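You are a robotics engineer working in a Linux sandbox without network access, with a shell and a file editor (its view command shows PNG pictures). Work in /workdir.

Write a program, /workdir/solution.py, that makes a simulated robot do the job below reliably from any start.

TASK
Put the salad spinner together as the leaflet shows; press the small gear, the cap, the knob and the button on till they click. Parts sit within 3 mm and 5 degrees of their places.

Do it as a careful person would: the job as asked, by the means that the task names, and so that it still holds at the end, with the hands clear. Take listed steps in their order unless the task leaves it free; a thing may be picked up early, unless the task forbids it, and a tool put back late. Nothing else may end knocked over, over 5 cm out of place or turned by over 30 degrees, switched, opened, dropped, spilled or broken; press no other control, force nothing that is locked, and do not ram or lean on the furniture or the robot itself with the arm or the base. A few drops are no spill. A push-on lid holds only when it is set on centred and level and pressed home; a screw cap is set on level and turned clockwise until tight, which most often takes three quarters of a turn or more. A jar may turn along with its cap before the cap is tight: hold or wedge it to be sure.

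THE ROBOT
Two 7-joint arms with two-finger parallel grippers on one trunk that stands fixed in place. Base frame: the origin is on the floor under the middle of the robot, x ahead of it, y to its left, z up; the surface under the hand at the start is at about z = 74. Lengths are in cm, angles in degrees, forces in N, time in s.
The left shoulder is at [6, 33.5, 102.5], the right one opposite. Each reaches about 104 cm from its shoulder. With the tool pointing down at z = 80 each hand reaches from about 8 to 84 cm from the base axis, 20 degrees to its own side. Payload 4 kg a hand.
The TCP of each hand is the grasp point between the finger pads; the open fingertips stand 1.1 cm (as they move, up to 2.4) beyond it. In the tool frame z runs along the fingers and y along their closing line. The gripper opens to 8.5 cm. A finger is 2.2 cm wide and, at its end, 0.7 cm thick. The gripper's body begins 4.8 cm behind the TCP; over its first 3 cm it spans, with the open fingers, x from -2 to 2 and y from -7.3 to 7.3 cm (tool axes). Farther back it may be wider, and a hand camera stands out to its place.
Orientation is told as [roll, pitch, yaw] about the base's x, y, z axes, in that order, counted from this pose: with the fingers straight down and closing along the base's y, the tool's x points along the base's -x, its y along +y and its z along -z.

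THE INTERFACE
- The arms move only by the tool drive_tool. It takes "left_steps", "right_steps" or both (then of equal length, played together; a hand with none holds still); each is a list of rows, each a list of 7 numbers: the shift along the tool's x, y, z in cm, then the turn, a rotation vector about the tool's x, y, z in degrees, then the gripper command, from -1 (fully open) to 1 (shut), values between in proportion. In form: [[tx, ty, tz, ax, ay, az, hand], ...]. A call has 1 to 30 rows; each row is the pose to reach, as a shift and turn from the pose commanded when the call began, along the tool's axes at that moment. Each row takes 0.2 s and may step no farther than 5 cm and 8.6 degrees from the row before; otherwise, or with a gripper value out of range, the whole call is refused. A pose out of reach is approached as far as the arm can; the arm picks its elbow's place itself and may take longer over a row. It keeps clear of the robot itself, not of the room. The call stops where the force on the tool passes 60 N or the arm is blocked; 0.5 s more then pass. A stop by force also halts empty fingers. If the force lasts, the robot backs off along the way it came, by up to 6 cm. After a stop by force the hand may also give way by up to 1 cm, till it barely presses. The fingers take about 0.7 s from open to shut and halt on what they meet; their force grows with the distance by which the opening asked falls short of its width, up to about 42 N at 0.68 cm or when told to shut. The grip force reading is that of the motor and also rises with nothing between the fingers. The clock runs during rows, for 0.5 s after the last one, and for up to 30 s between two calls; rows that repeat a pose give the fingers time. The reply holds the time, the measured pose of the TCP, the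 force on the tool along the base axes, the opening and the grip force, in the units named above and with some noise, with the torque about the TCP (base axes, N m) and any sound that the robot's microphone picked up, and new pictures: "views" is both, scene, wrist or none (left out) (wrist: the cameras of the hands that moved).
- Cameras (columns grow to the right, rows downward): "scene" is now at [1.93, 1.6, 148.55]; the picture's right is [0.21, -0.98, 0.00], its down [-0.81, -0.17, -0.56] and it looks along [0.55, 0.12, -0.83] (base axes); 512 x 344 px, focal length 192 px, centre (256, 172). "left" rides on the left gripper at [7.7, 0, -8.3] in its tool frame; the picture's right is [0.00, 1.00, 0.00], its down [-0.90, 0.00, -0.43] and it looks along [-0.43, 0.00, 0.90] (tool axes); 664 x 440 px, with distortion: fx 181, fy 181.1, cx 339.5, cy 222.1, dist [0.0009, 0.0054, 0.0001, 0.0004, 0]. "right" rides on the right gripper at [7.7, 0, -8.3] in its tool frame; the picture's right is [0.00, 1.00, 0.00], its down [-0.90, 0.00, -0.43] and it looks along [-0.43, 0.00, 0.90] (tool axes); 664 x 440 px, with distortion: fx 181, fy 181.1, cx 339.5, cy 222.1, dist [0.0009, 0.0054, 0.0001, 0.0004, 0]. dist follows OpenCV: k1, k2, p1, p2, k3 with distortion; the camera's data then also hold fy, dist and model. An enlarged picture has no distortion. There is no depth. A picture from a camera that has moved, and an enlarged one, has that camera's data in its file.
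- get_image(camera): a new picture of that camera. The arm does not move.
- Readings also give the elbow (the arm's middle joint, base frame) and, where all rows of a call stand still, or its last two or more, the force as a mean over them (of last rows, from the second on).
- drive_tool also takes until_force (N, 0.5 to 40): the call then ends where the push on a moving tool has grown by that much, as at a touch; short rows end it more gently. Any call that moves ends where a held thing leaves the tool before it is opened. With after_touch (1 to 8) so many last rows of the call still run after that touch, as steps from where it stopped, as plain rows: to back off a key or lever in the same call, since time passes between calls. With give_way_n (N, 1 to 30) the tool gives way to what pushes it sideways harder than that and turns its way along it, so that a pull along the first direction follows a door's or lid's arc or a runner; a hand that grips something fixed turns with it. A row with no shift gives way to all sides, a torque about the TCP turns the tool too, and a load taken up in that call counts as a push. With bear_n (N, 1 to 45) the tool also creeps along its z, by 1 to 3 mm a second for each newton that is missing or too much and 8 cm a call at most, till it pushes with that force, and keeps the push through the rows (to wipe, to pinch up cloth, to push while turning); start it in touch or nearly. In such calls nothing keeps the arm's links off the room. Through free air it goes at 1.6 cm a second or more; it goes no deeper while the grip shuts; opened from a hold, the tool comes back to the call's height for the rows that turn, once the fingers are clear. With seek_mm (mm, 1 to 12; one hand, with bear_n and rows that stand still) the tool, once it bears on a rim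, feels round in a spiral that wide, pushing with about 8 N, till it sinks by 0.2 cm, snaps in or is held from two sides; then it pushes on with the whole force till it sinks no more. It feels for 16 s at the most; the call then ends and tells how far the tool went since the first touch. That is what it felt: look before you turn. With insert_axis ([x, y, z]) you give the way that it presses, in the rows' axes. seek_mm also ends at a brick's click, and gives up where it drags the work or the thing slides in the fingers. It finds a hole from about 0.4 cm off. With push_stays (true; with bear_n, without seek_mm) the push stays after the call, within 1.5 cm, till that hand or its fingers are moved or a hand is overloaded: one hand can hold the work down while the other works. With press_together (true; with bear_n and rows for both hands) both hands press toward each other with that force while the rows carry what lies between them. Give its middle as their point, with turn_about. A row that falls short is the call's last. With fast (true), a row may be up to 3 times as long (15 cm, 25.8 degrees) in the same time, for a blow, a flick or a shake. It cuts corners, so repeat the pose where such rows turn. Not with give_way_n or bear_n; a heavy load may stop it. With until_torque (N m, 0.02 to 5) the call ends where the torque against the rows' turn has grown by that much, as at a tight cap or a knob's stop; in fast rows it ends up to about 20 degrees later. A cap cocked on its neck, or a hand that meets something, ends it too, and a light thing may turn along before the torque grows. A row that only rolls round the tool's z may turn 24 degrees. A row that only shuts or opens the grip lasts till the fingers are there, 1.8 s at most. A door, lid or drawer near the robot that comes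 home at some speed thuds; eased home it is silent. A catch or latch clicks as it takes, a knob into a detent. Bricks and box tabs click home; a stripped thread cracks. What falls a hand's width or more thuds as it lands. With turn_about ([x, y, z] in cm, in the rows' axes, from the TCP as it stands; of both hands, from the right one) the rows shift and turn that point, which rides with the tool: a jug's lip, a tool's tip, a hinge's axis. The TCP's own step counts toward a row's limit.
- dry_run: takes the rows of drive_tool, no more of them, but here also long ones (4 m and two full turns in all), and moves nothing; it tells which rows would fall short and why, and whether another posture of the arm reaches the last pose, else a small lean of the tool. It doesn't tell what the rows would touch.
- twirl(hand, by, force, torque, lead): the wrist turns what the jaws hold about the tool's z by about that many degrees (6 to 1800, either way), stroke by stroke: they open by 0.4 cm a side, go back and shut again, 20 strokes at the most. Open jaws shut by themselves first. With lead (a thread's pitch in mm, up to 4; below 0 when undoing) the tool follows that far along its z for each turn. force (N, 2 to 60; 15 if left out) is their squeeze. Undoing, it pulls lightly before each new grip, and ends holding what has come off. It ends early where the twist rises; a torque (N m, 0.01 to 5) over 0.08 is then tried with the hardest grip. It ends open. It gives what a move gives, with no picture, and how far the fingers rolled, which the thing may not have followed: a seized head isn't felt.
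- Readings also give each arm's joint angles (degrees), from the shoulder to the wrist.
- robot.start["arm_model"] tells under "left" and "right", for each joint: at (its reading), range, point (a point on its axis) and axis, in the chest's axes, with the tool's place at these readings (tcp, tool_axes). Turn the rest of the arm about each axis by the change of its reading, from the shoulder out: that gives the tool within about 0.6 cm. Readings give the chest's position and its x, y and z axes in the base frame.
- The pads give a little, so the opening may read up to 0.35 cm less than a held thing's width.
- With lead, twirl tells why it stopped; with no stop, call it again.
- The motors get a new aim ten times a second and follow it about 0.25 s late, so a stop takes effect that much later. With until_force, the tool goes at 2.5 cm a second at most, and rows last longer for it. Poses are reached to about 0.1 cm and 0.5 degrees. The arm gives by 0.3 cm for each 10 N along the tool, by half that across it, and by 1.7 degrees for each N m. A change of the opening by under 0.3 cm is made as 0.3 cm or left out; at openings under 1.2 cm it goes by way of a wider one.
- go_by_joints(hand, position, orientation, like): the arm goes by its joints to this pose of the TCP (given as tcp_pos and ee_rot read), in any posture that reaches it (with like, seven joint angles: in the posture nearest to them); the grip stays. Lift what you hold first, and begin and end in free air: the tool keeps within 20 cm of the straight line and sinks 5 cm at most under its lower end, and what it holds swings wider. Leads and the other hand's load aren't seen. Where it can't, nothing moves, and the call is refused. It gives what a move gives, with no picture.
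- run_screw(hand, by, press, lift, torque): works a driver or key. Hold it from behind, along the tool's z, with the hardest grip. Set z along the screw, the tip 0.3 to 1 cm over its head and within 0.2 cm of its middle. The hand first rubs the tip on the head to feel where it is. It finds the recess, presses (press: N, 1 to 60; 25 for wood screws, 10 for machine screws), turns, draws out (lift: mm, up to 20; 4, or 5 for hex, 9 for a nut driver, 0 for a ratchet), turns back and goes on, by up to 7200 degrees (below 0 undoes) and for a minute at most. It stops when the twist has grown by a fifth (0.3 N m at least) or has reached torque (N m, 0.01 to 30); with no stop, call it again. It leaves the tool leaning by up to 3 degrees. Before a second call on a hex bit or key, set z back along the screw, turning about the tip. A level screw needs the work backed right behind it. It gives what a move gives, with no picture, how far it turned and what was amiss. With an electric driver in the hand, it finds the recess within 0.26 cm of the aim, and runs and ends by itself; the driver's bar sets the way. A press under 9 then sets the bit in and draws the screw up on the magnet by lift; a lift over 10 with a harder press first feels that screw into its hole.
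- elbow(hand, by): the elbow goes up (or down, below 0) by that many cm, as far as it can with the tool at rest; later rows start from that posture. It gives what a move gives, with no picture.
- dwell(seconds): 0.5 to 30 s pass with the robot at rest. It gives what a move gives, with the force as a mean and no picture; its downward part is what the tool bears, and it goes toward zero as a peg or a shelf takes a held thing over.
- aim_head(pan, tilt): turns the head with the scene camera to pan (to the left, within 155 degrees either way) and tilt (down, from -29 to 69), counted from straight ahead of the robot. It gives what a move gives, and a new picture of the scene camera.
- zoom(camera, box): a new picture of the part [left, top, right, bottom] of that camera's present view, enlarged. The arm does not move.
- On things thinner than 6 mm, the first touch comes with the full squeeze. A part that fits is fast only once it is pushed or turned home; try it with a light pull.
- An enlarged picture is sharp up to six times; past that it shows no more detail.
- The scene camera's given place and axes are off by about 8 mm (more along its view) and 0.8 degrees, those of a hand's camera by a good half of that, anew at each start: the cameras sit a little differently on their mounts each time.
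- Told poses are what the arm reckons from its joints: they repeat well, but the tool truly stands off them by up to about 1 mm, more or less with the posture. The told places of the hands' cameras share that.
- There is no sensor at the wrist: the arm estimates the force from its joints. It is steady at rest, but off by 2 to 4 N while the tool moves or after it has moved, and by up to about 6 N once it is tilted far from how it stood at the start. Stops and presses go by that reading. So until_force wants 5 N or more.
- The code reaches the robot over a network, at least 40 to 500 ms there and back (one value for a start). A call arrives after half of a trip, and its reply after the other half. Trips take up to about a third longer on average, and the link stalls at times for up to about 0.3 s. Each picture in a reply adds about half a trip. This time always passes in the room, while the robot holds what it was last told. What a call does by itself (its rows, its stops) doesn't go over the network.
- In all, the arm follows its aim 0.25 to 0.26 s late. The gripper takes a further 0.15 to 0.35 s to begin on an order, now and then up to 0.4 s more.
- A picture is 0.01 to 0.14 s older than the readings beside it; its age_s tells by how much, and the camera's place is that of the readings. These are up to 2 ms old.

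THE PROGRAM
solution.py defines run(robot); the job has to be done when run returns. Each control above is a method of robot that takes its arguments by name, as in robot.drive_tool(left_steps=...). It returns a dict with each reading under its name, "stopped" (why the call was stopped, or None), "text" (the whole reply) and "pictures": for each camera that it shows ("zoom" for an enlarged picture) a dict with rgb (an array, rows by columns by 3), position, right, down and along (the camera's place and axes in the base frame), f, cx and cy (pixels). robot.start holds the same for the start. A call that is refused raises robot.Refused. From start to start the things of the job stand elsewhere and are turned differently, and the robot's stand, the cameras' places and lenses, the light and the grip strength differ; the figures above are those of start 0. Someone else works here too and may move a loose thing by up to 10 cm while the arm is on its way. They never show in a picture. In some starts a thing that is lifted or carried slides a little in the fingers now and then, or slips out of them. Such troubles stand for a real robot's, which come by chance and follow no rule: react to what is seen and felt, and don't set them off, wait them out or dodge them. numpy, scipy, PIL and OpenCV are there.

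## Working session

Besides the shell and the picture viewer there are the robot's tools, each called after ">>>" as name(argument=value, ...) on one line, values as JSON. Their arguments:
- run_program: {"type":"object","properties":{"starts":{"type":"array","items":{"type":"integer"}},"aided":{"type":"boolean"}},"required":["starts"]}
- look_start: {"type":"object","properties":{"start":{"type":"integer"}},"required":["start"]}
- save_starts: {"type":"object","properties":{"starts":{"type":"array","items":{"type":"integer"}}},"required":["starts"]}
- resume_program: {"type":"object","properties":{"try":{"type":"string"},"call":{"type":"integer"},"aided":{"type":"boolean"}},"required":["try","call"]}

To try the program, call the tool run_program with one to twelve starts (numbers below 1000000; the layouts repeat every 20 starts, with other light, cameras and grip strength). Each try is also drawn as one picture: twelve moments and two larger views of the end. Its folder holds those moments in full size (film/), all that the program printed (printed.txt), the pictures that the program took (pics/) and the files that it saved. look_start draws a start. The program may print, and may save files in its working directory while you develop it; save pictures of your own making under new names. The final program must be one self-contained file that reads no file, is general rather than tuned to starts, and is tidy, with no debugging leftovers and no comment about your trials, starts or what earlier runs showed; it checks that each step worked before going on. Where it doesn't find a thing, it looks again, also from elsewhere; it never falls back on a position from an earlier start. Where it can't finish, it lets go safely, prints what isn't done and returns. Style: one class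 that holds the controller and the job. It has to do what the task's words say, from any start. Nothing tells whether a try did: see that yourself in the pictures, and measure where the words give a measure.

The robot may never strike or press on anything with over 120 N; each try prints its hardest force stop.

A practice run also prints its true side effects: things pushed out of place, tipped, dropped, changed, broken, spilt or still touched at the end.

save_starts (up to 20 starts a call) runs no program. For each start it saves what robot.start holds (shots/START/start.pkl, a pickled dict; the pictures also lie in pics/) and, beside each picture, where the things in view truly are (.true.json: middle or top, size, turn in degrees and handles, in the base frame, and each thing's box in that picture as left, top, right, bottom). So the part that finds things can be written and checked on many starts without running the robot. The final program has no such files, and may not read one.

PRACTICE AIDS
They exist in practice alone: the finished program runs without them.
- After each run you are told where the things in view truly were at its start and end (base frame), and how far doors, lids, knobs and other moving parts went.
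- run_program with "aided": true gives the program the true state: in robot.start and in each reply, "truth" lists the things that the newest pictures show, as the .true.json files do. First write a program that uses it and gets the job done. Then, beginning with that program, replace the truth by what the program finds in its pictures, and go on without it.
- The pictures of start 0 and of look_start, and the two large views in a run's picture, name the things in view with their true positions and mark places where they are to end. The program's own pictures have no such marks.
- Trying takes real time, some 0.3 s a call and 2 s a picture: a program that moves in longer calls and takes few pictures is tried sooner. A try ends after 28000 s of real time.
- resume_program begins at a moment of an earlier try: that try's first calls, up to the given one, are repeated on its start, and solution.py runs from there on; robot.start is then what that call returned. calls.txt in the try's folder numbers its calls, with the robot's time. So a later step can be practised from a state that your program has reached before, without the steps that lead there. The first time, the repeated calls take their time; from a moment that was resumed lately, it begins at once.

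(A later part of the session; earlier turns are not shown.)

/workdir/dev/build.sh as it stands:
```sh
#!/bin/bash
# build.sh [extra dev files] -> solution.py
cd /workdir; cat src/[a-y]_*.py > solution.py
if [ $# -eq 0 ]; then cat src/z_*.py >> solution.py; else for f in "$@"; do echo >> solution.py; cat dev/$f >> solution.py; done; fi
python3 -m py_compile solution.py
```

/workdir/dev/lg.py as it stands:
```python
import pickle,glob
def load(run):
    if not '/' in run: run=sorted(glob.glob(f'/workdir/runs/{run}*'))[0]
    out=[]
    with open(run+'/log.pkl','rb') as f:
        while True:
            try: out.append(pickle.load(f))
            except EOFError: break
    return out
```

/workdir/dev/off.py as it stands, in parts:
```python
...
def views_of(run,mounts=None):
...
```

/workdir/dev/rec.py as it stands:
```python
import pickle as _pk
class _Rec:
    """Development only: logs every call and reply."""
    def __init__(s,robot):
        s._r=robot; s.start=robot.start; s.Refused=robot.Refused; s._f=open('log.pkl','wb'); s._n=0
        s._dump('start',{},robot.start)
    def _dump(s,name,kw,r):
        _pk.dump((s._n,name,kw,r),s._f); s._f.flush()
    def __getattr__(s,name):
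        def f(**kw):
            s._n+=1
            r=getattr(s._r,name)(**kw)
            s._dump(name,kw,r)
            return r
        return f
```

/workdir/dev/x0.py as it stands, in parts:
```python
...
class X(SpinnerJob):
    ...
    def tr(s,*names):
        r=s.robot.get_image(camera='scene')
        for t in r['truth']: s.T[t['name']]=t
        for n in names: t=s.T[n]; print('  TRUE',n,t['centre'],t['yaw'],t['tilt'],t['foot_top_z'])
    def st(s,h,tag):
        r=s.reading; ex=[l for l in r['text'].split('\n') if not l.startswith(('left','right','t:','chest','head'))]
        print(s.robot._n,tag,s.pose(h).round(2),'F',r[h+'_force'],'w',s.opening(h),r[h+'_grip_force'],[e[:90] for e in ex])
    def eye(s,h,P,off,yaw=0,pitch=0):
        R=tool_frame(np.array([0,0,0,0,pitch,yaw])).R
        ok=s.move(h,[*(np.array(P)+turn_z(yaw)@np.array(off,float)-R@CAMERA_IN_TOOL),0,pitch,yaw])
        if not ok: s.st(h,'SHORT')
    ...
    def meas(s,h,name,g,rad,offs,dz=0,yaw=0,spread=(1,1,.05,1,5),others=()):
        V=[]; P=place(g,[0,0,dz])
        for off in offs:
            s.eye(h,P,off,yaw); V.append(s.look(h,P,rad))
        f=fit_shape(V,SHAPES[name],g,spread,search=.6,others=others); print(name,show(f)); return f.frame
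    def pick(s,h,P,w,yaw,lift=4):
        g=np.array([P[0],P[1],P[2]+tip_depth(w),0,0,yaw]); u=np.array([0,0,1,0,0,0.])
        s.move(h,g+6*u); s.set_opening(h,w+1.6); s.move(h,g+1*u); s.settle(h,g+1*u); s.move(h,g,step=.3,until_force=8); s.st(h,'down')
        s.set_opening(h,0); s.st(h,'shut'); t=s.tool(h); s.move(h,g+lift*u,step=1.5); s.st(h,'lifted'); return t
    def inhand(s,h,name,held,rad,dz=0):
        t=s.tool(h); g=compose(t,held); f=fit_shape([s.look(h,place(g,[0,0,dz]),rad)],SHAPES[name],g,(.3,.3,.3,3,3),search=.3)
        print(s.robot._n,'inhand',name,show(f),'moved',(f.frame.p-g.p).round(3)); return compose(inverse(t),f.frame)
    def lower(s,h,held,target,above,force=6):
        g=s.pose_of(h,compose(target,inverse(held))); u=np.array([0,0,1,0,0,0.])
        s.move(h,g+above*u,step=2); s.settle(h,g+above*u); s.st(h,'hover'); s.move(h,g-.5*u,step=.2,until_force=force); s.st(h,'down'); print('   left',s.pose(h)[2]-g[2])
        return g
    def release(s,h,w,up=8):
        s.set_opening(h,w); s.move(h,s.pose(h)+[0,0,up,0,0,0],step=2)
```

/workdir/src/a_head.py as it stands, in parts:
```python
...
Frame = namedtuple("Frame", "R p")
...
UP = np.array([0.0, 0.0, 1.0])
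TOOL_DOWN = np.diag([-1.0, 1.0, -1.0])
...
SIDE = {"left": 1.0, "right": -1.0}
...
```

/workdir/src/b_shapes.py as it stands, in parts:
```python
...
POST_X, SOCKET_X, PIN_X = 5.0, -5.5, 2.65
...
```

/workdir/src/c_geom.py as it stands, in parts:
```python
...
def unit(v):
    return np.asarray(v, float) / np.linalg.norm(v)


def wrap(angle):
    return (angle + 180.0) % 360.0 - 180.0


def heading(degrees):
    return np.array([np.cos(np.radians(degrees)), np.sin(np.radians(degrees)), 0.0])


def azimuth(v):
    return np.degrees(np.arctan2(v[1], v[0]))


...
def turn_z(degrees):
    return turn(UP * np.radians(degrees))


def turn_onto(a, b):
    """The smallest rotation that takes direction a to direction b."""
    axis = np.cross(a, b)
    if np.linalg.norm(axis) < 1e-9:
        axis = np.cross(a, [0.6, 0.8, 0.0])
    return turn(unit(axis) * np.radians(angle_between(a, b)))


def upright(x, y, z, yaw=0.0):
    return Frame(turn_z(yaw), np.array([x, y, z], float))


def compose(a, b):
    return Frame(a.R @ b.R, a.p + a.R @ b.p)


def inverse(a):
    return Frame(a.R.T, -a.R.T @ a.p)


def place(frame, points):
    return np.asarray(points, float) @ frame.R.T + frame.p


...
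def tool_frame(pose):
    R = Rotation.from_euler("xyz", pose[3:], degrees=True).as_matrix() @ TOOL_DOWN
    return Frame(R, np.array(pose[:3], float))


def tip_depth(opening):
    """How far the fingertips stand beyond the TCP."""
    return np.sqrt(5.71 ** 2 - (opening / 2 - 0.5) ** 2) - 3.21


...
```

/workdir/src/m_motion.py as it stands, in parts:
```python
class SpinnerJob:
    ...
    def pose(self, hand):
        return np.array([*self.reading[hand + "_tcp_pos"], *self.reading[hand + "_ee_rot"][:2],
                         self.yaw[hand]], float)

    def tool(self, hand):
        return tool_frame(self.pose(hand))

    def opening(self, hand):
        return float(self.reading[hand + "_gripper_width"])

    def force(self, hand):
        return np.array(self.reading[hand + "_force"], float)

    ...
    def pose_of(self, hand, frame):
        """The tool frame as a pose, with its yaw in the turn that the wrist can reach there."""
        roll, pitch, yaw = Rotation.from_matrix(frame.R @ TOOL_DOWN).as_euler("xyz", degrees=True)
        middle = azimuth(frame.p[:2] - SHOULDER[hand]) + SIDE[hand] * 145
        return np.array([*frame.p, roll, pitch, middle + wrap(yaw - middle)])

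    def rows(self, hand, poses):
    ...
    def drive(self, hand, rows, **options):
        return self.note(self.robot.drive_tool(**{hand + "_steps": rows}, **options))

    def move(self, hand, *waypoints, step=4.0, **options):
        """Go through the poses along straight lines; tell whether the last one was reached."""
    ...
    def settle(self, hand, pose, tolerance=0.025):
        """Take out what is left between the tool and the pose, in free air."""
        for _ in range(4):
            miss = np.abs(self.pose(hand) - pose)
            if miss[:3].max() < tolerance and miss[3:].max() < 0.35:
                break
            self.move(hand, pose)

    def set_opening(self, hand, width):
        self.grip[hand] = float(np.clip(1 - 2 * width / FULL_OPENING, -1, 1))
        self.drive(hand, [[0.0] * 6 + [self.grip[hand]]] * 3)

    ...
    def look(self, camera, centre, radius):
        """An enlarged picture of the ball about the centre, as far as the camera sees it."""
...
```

```bash
cd /workdir; head -32 runs/007_start0/printed.txt | cut -c1-170; cd dev; python3 - <<'E'
from off import *
V=views_of('007'); print(list(V))
ks=[k for k in V if k in (60,66,67,68,69,70,71,91,99,124,132,140)]
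print(ks)
E
```

```text
cover p=[65.502 30.067 74.   ] tilt=0.00 az=-102 yaw=2.1 sup=0.86 656/756 strain=0.009 mount [-0.05 -0.34  0.32] [-0.176  0.187 -0.077]
lid p=[ 64.161 -14.015  74.   ] tilt=0.00 az=-70 yaw=-89.5 sup=0.81 1616/1928 strain=0.025 mount [0.18 0.33 0.39] [ 0.346  0.253 -0.224]
bowl p=[56.924  7.007 73.948] tilt=0.09 az=-171 yaw=3.8 sup=0.54 509/936 strain=0.011
32 down [56.88 15.91 85.06  0.   -0.1   0.2 ] F [1.0, 0.2, 0.6] w 1.89 0.0 []
33 shut [56.89 15.77 85.14 -1.3  -0.2   0.2 ] F [-0.8, -2.0, 3.3] w 0.63 41.5 []
34 lifted [56.9  15.85 86.   -0.2   0.    0.2 ] F [-1.1, -2.8, 1.1] w 0.59 40.5 []
37 bowl down [49.1  19.09 86.1  -0.7  -0.3   0.6 ] F [1.9, -2.1, 4.5] w 0.56 39.9 ['stopped in row 4 (left hand): the force on the tool changed by as much as was asked; t
  TRUE spinner bowl [49.3, 11.0, 79.3] -88.0 0 [74.0, 84.6]
bowl p=[49.309 11.069 73.943] tilt=0.08 az=-158 yaw=3.7 sup=0.59 528/896 strain=0.013
bowl p=[49.313 11.059 73.928] tilt=0.04 az=-105 yaw=-0.3 sup=0.59 379/630 strain=0.012
basket p=[45.202 40.232 73.958] tilt=0.13 az=-137 yaw=0.5 sup=0.87 522/576 strain=0.021
60 down [45.19 40.25 84.79 -0.5   0.3   0.  ] F [0.5, -2.2, 1.7] w 2.48 0.0 []
61 shut [45.2  40.26 84.83 -0.4   0.3   0.  ] F [0.6, -2.0, 1.8] w 0.94 41.6 []
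62 lifted [45.2  40.24 97.44 -0.1  -0.1   0.4 ] F [0.6, 0.8, -1.0] w 0.94 41.6 []
63 inhand basket p=[45.275 40.35  86.466] tilt=0.51 az=-154 yaw=0.9 sup=0.92 170/185 strain=0.000 moved [-0.003  0.08  -0.102]
69 hover [49.3  11.   87.82 -0.3   0.2  -0.6 ] F [1.4, 1.2, 0.7] w 0.94 41.8 []
70 down [49.36 10.92 85.86 -0.3   0.6  -0.3 ] F [-0.1, -0.5, 1.3] w 0.94 41.9 ['stopped in row 13 (left hand): the force on the tool changed by as much as was asked; the 
   left -0.014210890299054313
71 inhand basket p=[49.331 10.996 74.917] tilt=0.24 az=32 yaw=0.2 sup=0.90 165/183 strain=0.000 moved [0.029 0.005 0.031]
  TRUE spinner bowl [49.3, 11.0, 79.3] -88.0 0 [74.0, 84.6]
  TRUE spinner basket [49.3, 11.0, 80.7] 58.0 0 [75.0, 86.4]
basket p=[49.327 11.078 74.944] tilt=0.09 az=-152 yaw=-0.0 sup=0.88 533/584 strain=0.018
cover p=[65.526 30.088 73.991] tilt=0.04 az=-133 yaw=4.3 sup=0.92 176/191 strain=0.000
88 down [65.43 30.04 76.74  0.   -0.1  -0.3 ] F [-1.4, -0.7, 0.6] w 4.55 0.0 []
89 shut [65.48 30.07 76.79  0.   -0.2  -0.3 ] F [-1.0, -0.9, 1.1] w 2.83 41.7 []
90 lifted [65.56 30.04 90.88 -0.1   0.1  -0.3 ] F [0.0, -0.9, -0.5] w 2.83 42.1 []
91 inhand cover p=[65.631 30.125 87.957] tilt=0.46 az=12 yaw=4.3 sup=0.85 114/134 strain=0.000 moved [ 0.039  0.072 -0.123]
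97 hover [49.27 10.97 89.88 -0.1   0.   -4.6 ] F [1.1, -1.2, 0.4] w 2.83 41.7 []
98 down [49.2  11.03 85.84  0.1  -0.5  -4.7 ] F [0.2, -0.9, 1.3] w 2.83 42.0 ['stopped in row 23 (left hand): the force on the tool changed by as much as was asked; the '
   left -0.026313963516841454
99 inhand cover p=[49.34  11.113 82.979] tilt=0.11 az=-72 yaw=-0.1 sup=0.86 115/133 strain=0.000 moved [ 0.032 -0.004  0.06 ]
  TRUE spinner bowl [49.3, 11.0, 79.3] -88.0 0 [74.0, 84.6]
[2, 4, 6, 8, 12, 14, 16, 18, 22, 24, 35, 42, 44, 46, 48, 50, 52, 63, 71, 76, 78, 80, 91, 99, 104, 106, 109, 111, 113, 124, 132, 137, 139, 140]
[71, 91, 99, 124, 132, 140]
```

```bash
cd /workdir/dev; cat > x2.py <<'E'
def run(robot):
    import pickle
    with open('/workdir/runs/007_start0/log.pkl','rb') as f: st=pickle.load(f)[3]
    rec=_Rec(robot); now=robot.dwell(seconds=.5); rec.start=st
    s=X(rec); s.reading=now; s.yaw={h:now[h+'_ee_rot'][2] for h in SIDE}; s.grip={'left':.05,'right':.29}; u=np.array([0,0,1,0,0,0.])
    s.mount['right']=np.r_[np.radians([.18,.33,.39]),.346,.253,-.224]; s.mount['left']=np.r_[np.radians([-.05,-.34,.32]),-.176,.187,-.077]
    s.set_opening('left',8.5); s.set_opening('right',8.5)
    c=lambda n:s.T[n]['centre'][:2]; h='right'
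    lid=upright(49.138,10.997,83.85,-70.4)
    def push():
        for i in range(9):
            s.drive(h,[[0,0,.08,0,0,0,s.grip[h]],[0,0,.17,0,0,0,s.grip[h]],[0,0,.25,0,0,0,s.grip[h]]]); s.st(h,'push')
            n=i+1
            if 'click' in s.reading['text'] or s.force(h)[2]>44: break
        s.drive(h,[[0,0,.25,0,0,0,s.grip[h]]]*2); s.st(h,'more')
        s.drive(h,[[0,0,-.25*k,0,0,0,s.grip[h]] for k in range(1,n+2)]); s.st(h,'back')
    def under(name,held):
        P=compose(s.tool(h),held).p
        s.look('left',P+[0,0,.6],2)
    def put(name,held,t,yaw,above,rad,press=True):
        g=compose(s.tool(h),held); 
        R=turn_z(yaw-s.pose(h)[5])@g.R; tgt=Frame(turn_onto(R[:,2],UP)@R,np.array(t))
        p=s.pose_of(h,compose(tgt,inverse(held))); q=s.pose(h); q[2]=p[2]+5
        s.move(h,q,p+5*u,step=3); s.move(h,p+above*u); s.settle(h,p+above*u)
        held=s.inhand(h,name,held,rad,0); g=compose(s.tool(h),held); tgt=Frame(turn_onto(g.R[:,2],UP)@g.R,np.array(t))
        s.lower(h,held,tgt,above)
        if press: push()
        s.inhand(h,name,held,rad,0)
        s.release(h,s.opening(h)+1.5,6)
        return tgt
    offs=[(-9,0,15),(-3,-8,17)]
    s.move('left',[45,28,82,0,-70,-90]) and None; s.st('left','obs')
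    s.move('left',[38,32,100,0,0,0])
    g=s.meas(h,'small gear',upright(*c('small gear'),74.7),2,offs,dz=1)
    t=s.pick(h,g.p+[0,0,.95],1.8,0); held=compose(inverse(t),g); held=s.inhand(h,'small gear',held,2,1)
    put('small gear',held,place(lid,[0,0,1.1]),20,2.0,2.5); s.tr('spinner bowl','spinner lid','small gear')
    g=s.meas(h,'large gear',upright(*c('large gear'),74.7,-119),4.4,offs,dz=1)
    t=s.pick(h,g.p+[0,0,.95],2.7,azimuth(g.R[:,0])+180-15); held=compose(inverse(t),g); held=s.inhand(h,'large gear',held,4.4,1)
    lg=put('large gear',held,place(lid,[POST_X,0,1.1]),35,3.4,4.4,press=False); s.tr('spinner bowl','spinner lid','large gear')
    lg=s.meas(h,'large gear',lg,4.4,offs,dz=1,yaw=35,spread=(1,1,1,3,5))
    a=unit([-np.sin(.48),-.03,np.cos(.48)])
    g=s.meas(h,'cap',Frame(turn_onto(UP,a),np.array([39.1,-8.5,75.15])-.75*a),2,offs,dz=.7,spread=(1,1,1,8,.01)); a=g.R[:,2]
    T=Frame(turn_onto(UP,a)@turn_z(azimuth(a))@TOOL_DOWN@turn_z(0),g.p+a*(.35+tip_depth(2.2))); gp=s.pose_of(h,T); print(gp); back=np.r_[a,0,0,0]
    s.move(h,gp+14*u); s.set_opening(h,3.4); s.move(h,gp+4*back); s.move(h,gp+1*back); s.settle(h,gp+1*back); s.move(h,gp,step=.3,until_force=8); s.st(h,'down')
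    s.set_opening(h,0); s.st(h,'shut'); held=compose(inverse(s.tool(h)),g); s.move(h,gp+2*back,gp+2*back+12*u,step=2); held=s.inhand(h,'cap',held,2,.7)
    s.move(h,[*s.pose(h)[:3],0,0,35])
    put('cap',held,place(lg,[0,0,1.8]),35,1.5,2.5); s.tr('spinner bowl','spinner lid','large gear','gear cap')
    g=s.meas(h,'button',upright(*c('brake button'),74),2,offs,dz=1)
    t=s.pick(h,g.p+[0,0,.9],2.0,0); held=compose(inverse(t),g); held=s.inhand(h,'button',held,2,1)
    put('button',held,place(lid,[SOCKET_X,0,1.1]),35,1.2,2.5); s.tr('spinner bowl','spinner lid','brake button')
    a=heading(-126)
    g=s.meas(h,'knob',Frame(turn_onto(UP,a),np.array([42.9,-14.4,75.75])-1.7*a),2.6,offs,dz=1.7,spread=(1,1,.1,8,.01)); a=g.R[:,2]
    Rt=tool_frame(np.array([0,0,0,0,-25,azimuth(a)+180])).R; T=Frame(Rt,g.p+2.2*a-Rt[:,2]*(tip_depth(2.1)-.45)); gp=s.pose_of(h,T); print(gp); back=np.r_[-Rt[:,2],0,0,0]
    gp[5]=wrap(gp[5])
    s.move(h,gp+14*u); s.set_opening(h,3.4); s.move(h,gp+4*back); s.move(h,gp+1*back); s.settle(h,gp+1*back); s.move(h,gp,step=.3,until_force=8); s.st(h,'down')
    s.set_opening(h,0); s.st(h,'shut'); held=compose(inverse(s.tool(h)),g); s.move(h,gp+2*back,gp+2*back+10*u,step=2); held=s.inhand(h,'knob',held,2.6,1.7)
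    for yaw in (-90,-135,-180,-225):
        print(yaw,s.robot.dry_run(right_steps=s.rows(h,np.linspace(s.pose(h),[62,-18,86,0,65,yaw],5)[1:].tolist()+[np.array([62,-18,76,0,65,yaw])]))['text'])
    s.move(h,[62,-18,86,0,65,-180]); s.st(h,'tilted'); print(s.reading['right_joint angles'],s.reading['right_elbow'])
    held=s.inhand(h,'knob',held,2.6,1.7); g=compose(s.tool(h),held); tgt=Frame(turn_onto(g.R[:,2],UP)@g.R,np.array([62,-18,74.]))
    s.lower(h,held,tgt,1); s.tr('crank knob'); s.release(h,4,12); s.tr('crank knob')
    s.move(h,[58,-18,90,0,0,0])
    g=s.meas(h,'knob',upright(62,-18,74),2.6,offs,dz=1.7)
    t=s.pick(h,g.p+[0,0,1.1],2.1,0); held=compose(inverse(t),g); held=s.inhand(h,'knob',held,2.6,1.7)
    put('knob',held,place(lg,[PIN_X,0,.8]),wrap(azimuth(lg.R[:,0])+180),2.0,2.8); s.tr('spinner bowl','spinner lid','large gear','crank knob')
    s.eye(h,lid.p,(-14,0,18),35); s.look(h,lid.p+[0,0,2],8)
E
./build.sh rec.py x0.py x2.py
```

```text
(no output)
```

>>> resume_program(try="runs/007_start0", call=142, aided=true)

```text
start 0: the program ran to its end; ended at 629 s after 252 calls; force stops 0; side effects: none; picture: runs/008_start0/film.png
truly, at the start (base frame, cm): spinner bowl middle [56.9, 6.9, 79.3], turned -91.0 degrees; spinner basket middle [45.2, 40.2, 79.7], turned 58.0 degrees; basket cover middle [65.5, 30.0, 74.7], turned 0.0 degrees; spinner lid middle [64.3, -14.0, 75.9], turned -90.0 degrees; large gear middle [46.5, -28.5, 75.8], turned -119.0 degrees; small gear middle [45.3, -6.9, 75.7], turned 121.0 degrees; gear cap middle [39.1, -8.4, 75.1], turned -161.0 degrees; crank knob middle [42.9, -14.3, 75.7], turned -33.0 degrees; brake button middle [37.3, -29.6, 75.1], turned 107.0 degrees; prep board middle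 [45.4, -18.3, 74.3], turned -95.0 degrees; spinner leaflet middle [86.4, 11.2, 87.3], turned -92.0 degrees
truly, at the end (base frame, cm): spinner bowl middle [49.3, 12.0, 79.3], turned -87.0 degrees; spinner basket middle [49.3, 11.9, 80.7], turned 58.0 degrees; basket cover middle [49.3, 11.8, 83.8], turned -3.0 degrees; spinner lid middle [49.3, 11.9, 85.8], turned -69.0 degrees; large gear middle [51.0, 7.2, 86.1], turned -128.0 degrees; small gear middle [49.3, 11.9, 86.0], turned 142.0 degrees; gear cap middle [51.1, 7.2, 87.6], turned 51.0 degrees; crank knob middle [42.2, 2.2, 75.0], turned -60.0 degrees; brake button middle [47.4, 17.1, 86.1], turned 142.0 degrees; prep board middle [45.4, -18.3, 74.3], turned -95.0 degrees; spinner leaflet middle [86.4, 11.2, 87.3], turned -92.0 degrees
200 down [ 6.023e+01 -1.787e+01  7.706e+01  1.000e-01  6.570e+01 -1.800e+02] F [1.1, 2.2, 3.9] w 2.06 41.8 ['stopped in row 8 (right hand): the force on the tool changed by as much as was asked; the ']
   left -0.03336778141051866
  TRUE crank knob [61.9, -17.9, 75.7] 173.0 1 [74.0, 77.4]
  TRUE crank knob [61.9, -17.9, 75.7] 173.0 0 [74.0, 77.4]
knob p=[ 61.853 -17.962  73.999] tilt=0.27 az=-119 yaw=-3.2 sup=0.44 137/286 strain=0.022
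218 down [ 61.85 -18.02  77.59  -0.4   -0.3    0.  ] F [-0.1, -0.8, 0.8] w 3.64 0.1 []
219 shut [ 61.85 -17.99  77.59  -0.4   -0.3    0.  ] F [-0.1, -0.7, 0.7] w 2.06 42.2 []
220 lifted [ 61.89 -17.99  81.59   0.1    0.2    0.1 ] F [-1.0, 0.9, -0.3] w 2.06 41.7 []
221 inhand knob p=[ 61.882 -18.001  78.046] tilt=0.24 az=-101 yaw=-3.1 sup=0.49 76/154 strain=0.000 moved [ 0.021 -0.071  0.047]
228 inhand knob p=[48.982  4.189 87.805] tilt=0.72 az=62 yaw=47.1 sup=0.52 88/167 strain=0.000 moved [-0.091 -0.003 -0.021]
233 hover [49.27  4.26 91.34  0.2  -0.1  50.3 ] F [0.2, 1.6, 0.2] w 2.06 41.8 []
234 down [49.24  4.24 90.82  0.2  -0.1  50.3 ] F [0.4, 2.1, 1.0] w 2.06 42.1 ['stopped in row 6 (right hand): the force on the tool changed by as much as was asked; the ']
   left 1.4833792220874926
235 push [49.24  4.25 90.82  0.2  -0.2  50.3 ] F [0.1, 1.5, 4.0] w 2.06 41.9 []
236 push [49.24  4.25 90.81  0.2  -0.3  50.3 ] F [-0.7, 0.5, 8.7] w 2.06 41.7 []
237 push [49.24  4.25 90.81  0.1  -0.4  50.3 ] F [-1.2, -0.1, 11.8] w 2.06 42.1 []
238 push [49.25  4.27 90.81  0.1  -0.5  50.2 ] F [-2.0, -1.2, 16.3] w 2.06 42.0 []
239 push [49.25  4.28 90.8   0.   -0.7  50.2 ] F [-1.1, -1.5, 19.4] w 2.06 41.9 []
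240 push [49.26  4.29 90.8   0.1  -0.7  50.2 ] F [-1.9, -2.7, 24.0] w 2.06 42.0 []
241 push [49.29  4.32 90.8   0.1  -0.9  50.2 ] F [-2.4, -2.3, 26.7] w 2.06 41.1 []
242 push [49.35  4.32 90.55  0.2  -0.9  50.2 ] F [-2.4, -2.5, 26.2] w 2.06 42.1 []
243 push [49.35  4.33 90.54  0.1  -1.1  50.2 ] F [-2.1, -3.1, 31.4] w 2.06 42.0 []
244 more [49.36  4.36 90.54  0.3  -1.1  50.1 ] F [-2.8, -3.7, 34.6] w 2.06 41.5 []
245 back [49.23  4.22 90.77  0.4   0.   50.2 ] F [0.1, 2.8, 0.4] w 2.06 41.4 []
246 inhand knob p=[49.236  4.332 87.389] tilt=1.01 az=-102 yaw=47.0 sup=0.50 65/129 strain=0.000 moved [0.099 0.107 0.185]
  TRUE spinner bowl [49.3, 12.0, 79.3] -87.0 0 [74.0, 84.6]
  TRUE spinner lid [49.3, 11.9, 85.8] -69.0 0 [83.8, 87.7]
  TRUE large gear [51.0, 7.2, 86.1] -128.0 0 [84.9, 87.2]
  TRUE crank knob [42.2, 2.2, 75.0] -60.0 90 [73.6, 76.5]
```

```bash
cd /workdir; ls -la . src dev runs; cat dev/build.sh
```

```text
.:
total 72
drwxr-xr-x  9 agent agent  4096 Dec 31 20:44 .
drwxr-xr-x 22 root  root   4096 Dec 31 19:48 ..
drwxr-xr-x  2 agent agent  4096 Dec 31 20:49 __pycache__
drwxr-xr-x  2 agent agent  4096 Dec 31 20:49 dev
-rw-r--r--  1 agent agent   453 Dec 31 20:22 lay.py
drwxr-xr-x  2 agent agent  4096 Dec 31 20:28 pics
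drwxr-xr-x  9 agent agent  4096 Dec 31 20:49 runs
drwxr-xr-x 22 agent agent  4096 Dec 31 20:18 shots
-rw-r--r--  1 agent agent 31922 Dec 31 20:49 solution.py
drwxr-xr-x  2 agent agent  4096 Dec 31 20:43 src
drwxr-xr-x  3 agent agent  4096 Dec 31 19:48 start0

dev:
total 96
drwxr-xr-x 2 agent agent 4096 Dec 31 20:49 .
drwxr-xr-x 9 agent agent 4096 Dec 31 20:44 ..
-rw-r--r-- 1 agent agent 2317 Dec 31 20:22 base0.py
-rwxr-xr-x 1 agent agent  269 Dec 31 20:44 build.sh
-rw-r--r-- 1 agent agent 3120 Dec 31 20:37 d2.py
-rw-r--r-- 1 agent agent  846 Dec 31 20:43 d3.py
-rw-r--r-- 1 agent agent 1466 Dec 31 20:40 d4.py
-rw-r--r-- 1 agent agent 3752 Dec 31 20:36 dims.py
-rw-r--r-- 1 agent agent  529 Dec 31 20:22 e1.py
-rw-r--r-- 1 agent agent  987 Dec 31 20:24 e2.py
-rw-r--r-- 1 agent agent 1768 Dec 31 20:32 e3.py
-rw-r--r-- 1 agent agent 1862 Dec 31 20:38 e4.py
-rw-r--r-- 1 agent agent 5561 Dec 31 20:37 geo0.py
-rw-r--r-- 1 agent agent  273 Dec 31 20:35 lg.py
-rw-r--r-- 1 agent agent  292 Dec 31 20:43 m005.pkl
-rw-r--r-- 1 agent agent  860 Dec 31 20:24 mont.py
-rw-r--r-- 1 agent agent 1849 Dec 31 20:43 off.py
-rw-r--r-- 1 agent agent  515 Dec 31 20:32 rec.py
-rw-r--r-- 1 agent agent 1110 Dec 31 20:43 t1.py
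-rw-r--r-- 1 agent agent 2881 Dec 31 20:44 x0.py
-rw-r--r-- 1 agent agent 2906 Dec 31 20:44 x1.py
-rw-r--r-- 1 agent agent 5173 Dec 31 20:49 x2.py

runs:
total 36
drwxr-xr-x 9 agent agent 4096 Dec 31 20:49 .
drwxr-xr-x 9 agent agent 4096 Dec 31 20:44 ..
drwxr-xr-x 4 agent agent 4096 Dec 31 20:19 002_start0
drwxr-xr-x 4 agent agent 4096 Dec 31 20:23 003_start0
drwxr-xr-x 4 agent agent 4096 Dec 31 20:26 004_start0
drwxr-xr-x 4 agent agent 4096 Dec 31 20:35 005_start0
drwxr-xr-x 4 agent agent 4096 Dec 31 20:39 006_start0
drwxr-xr-x 4 agent agent 4096 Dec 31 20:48 007_start0
drwxr-xr-x 4 agent agent 4096 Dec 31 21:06 008_start0

src:
total 44
drwxr-xr-x 2 agent agent  4096 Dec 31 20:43 .
drwxr-xr-x 9 agent agent  4096 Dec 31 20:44 ..
-rw-r--r-- 1 agent agent   970 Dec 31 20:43 a_head.py
-rw-r--r-- 1 agent agent  2211 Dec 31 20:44 b_shapes.py
-rw-r--r-- 1 agent agent  2554 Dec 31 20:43 c_geom.py
-rw-r--r-- 1 agent agent 12382 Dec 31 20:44 d_fit.py
-rw-r--r-- 1 agent agent  5233 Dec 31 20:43 m_motion.py
#!/bin/bash
# build.sh [extra dev files] -> solution.py
cd /workdir; cat src/[a-y]_*.py > solution.py
if [ $# -eq 0 ]; then cat src/z_*.py >> solution.py; else for f in "$@"; do echo >> solution.py; cat dev/$f >> solution.py; done; fi
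python3 -m py_compile solution.py
```

```bash
cd /workdir; cat src/a_head.py src/b_shapes.py src/c_geom.py
```

```text
"""Assemble the salad spinner: basket, cover, lid, two gears, cap, knob and button.

Every part is modelled as a few solids of revolution.  A part is first found by its colour or its
rings, then measured by fitting the model's edges to enlarged pictures of the hand cameras.
Lengths are in cm, forces in N.  A tool pose is [x, y, z, roll, pitch, yaw] with angles in degrees.
"""
from collections import namedtuple
from types import SimpleNamespace

import cv2
import numpy as np
from scipy.spatial.transform import Rotation

Frame = namedtuple("Frame", "R p")

# ---------------------------------------------------------------------------------------- robot
TABLE = 74.0
UP = np.array([0.0, 0.0, 1.0])
TOOL_DOWN = np.diag([-1.0, 1.0, -1.0])
SHOULDER = {"left": np.array([6.0, 33.5]), "right": np.array([6.0, -33.5])}
SIDE = {"left": 1.0, "right": -1.0}
FULL_OPENING = 8.5
PAD_HALF_WIDTH = 1.1
PAD_LENGTH = 3.8
CAMERA_IN_TOOL = np.array([7.7, 0.0, -8.3])
MAX_ZOOM = 6.0

# ---------------------------------------------------------------------------------------- parts
def lathe(*profile, at=0.0, clear=False):
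    """A solid of revolution about the vertical through (at, 0).

    The profile lists (radius, height) with the material on its left.  A corner given with a
    third entry shows no usable edge in pictures.  A clear solid hides nothing.
    """
    corners = np.array([c[:2] for c in profile], float)
    shown = np.array([len(c) == 2 and c[0] > 0 for c in profile])
    return SimpleNamespace(corners=corners, shown=shown, at=np.array([at, 0.0, 0.0]), clear=clear)


POST_X, SOCKET_X, PIN_X = 5.0, -5.5, 2.65
SHAPES = {
    "bowl": [
        lathe((1.8, 0.4, 0), (1.8, 0.9), (0.45, 0.9), (0.45, 1.98), (0.15, 2.28), (0, 2.28)),
        lathe((5.8, 0.0), (6.8, 0.0, 0), (6.8, 0.45), (9.2, 10.6), (8.9, 10.6), clear=True)],
    "basket": [
        lathe((0, 0), (6.0, 0), (7.78, 8.0), (7.46, 8.0), (5.8, 0.6, 0), (1.1, 0.6, 0), (1.1, 7.56),
              (0.5, 7.56), (0.5, 11.2), (0.3, 11.4), (0, 11.4))],
    "cover": [
        lathe((0.57, 0, 0), (7.9, 0, 0), (7.9, 0.25), (1.5, 0.25), (1.5, 1.4), (0.57, 1.4),
              (0.57, 0, 0))],
    "lid": [
        lathe((0.6, 0.8, 0), (8.8, 0.8, 0), (9.6, 0.8), (9.6, 2.3), (9.25, 2.3), (9.25, 1.1),
              (0.6, 1.1), (0.6, 0.8, 0)),
        lathe((0.6, 1.1), (0.6, 3.75), (0.45, 3.9), (0, 3.9), at=POST_X),
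        lathe((1.4, 1.1), (1.4, 1.8), (1.04, 1.8), (1.04, 1.1), (0, 1.1), at=SOCKET_X)],
    "large gear": [
        lathe((0.65, 0, 0), (3.8, 0, 0), (3.8, 0.8, 0), (1.35, 0.8), (1.35, 1.8), (0.65, 1.8),
              (0.65, 0, 0)),
        lathe((0.4, 0.8), (0.4, 2.15), (0.25, 2.3), (0, 2.3), at=PIN_X)],
    "small gear": [
        lathe((0, 1.3), (0.53, 1.3, 0), (0.53, 0), (1.15, 0, 0), (1.15, 0.8, 0), (0.9, 0.8),
              (0.9, 2.0), (0.82, 2.1), (0, 2.1))],
    "cap": [
        lathe((0, 1.0), (0.63, 1.0, 0), (0.63, 0), (1.1, 0), (1.1, 1.42), (1.02, 1.5), (0, 1.5))],
    "knob": [
        lathe((0, 1.5), (0.43, 1.5, 0), (0.43, 0), (1.05, 0), (1.05, 3.28), (0.93, 3.4), (0, 3.4))],
    "button": [
        lathe((0, 0), (1.0, 0), (1.0, 1.95), (0.9, 2.13), (0.75, 2.2, 0), (0, 2.2))],
}


# ------------------------------------------------------------------------------------- geometry
def unit(v):
    return np.asarray(v, float) / np.linalg.norm(v)


def wrap(angle):
    return (angle + 180.0) % 360.0 - 180.0


def heading(degrees):
    return np.array([np.cos(np.radians(degrees)), np.sin(np.radians(degrees)), 0.0])


def azimuth(v):
    return np.degrees(np.arctan2(v[1], v[0]))


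def angle_between(a, b):
    return np.degrees(np.arccos(np.clip(np.dot(unit(a), unit(b)), -1.0, 1.0)))


def turn(rotvec):
    return cv2.Rodrigues(np.asarray(rotvec, float))[0]


def turn_z(degrees):
    return turn(UP * np.radians(degrees))


def turn_onto(a, b):
    """The smallest rotation that takes direction a to direction b."""
    axis = np.cross(a, b)
    if np.linalg.norm(axis) < 1e-9:
        axis = np.cross(a, [0.6, 0.8, 0.0])
    return turn(unit(axis) * np.radians(angle_between(a, b)))


def upright(x, y, z, yaw=0.0):
    return Frame(turn_z(yaw), np.array([x, y, z], float))


def compose(a, b):
    return Frame(a.R @ b.R, a.p + a.R @ b.p)


def inverse(a):
    return Frame(a.R.T, -a.R.T @ a.p)


def place(frame, points):
    return np.asarray(points, float) @ frame.R.T + frame.p


def local(frame, points):
    return (np.asarray(points, float) - frame.p) @ frame.R


def tilt_of(frame):
    return angle_between(frame.R[:, 2], UP)


def tool_frame(pose):
    R = Rotation.from_euler("xyz", pose[3:], degrees=True).as_matrix() @ TOOL_DOWN
    return Frame(R, np.array(pose[:3], float))


def tip_depth(opening):
    """How far the fingertips stand beyond the TCP."""
    return np.sqrt(5.71 ** 2 - (opening / 2 - 0.5) ** 2) - 3.21


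def hand_boxes(opening):
    """The hand as boxes [low corner, high corner] in the tool frame; the pads come first."""
    y, z = opening / 2, tip_depth(opening)
    layers = [(PAD_HALF_WIDTH, y, y + 0.72, z - PAD_LENGTH, z),
              (1.0, y, y + 1.35, z - 4.3, z - 0.6),
              (1.5, y, y + 3.3, z - 6.5, z - 4.2),
              (1.9, y, min(y + 5.5, 7.5), -9.5, z - 6.5)]
    boxes = []
    for half, inner, outer, back, front in layers:
        boxes += [[(-half, inner, back), (half, outer, front)],
                  [(-half, -outer, back), (half, -inner, front)]]
    boxes += [[(-2.0, -4.2, -10.0), (2.0, 4.2, -4.8)],
              [(-3.8, -3.8, -16.0), (3.8, 3.8, -10.0)],
              [(6.2, -1.4, -11.6), (9.8, 1.4, -8.2)],
              [(3.0, -4.8, -17.5), (8.0, 4.8, -13.7)],
              [(-4.7, -4.7, -35.0), (4.7, 4.7, -16.0)]]
    return np.array(boxes, float)
```

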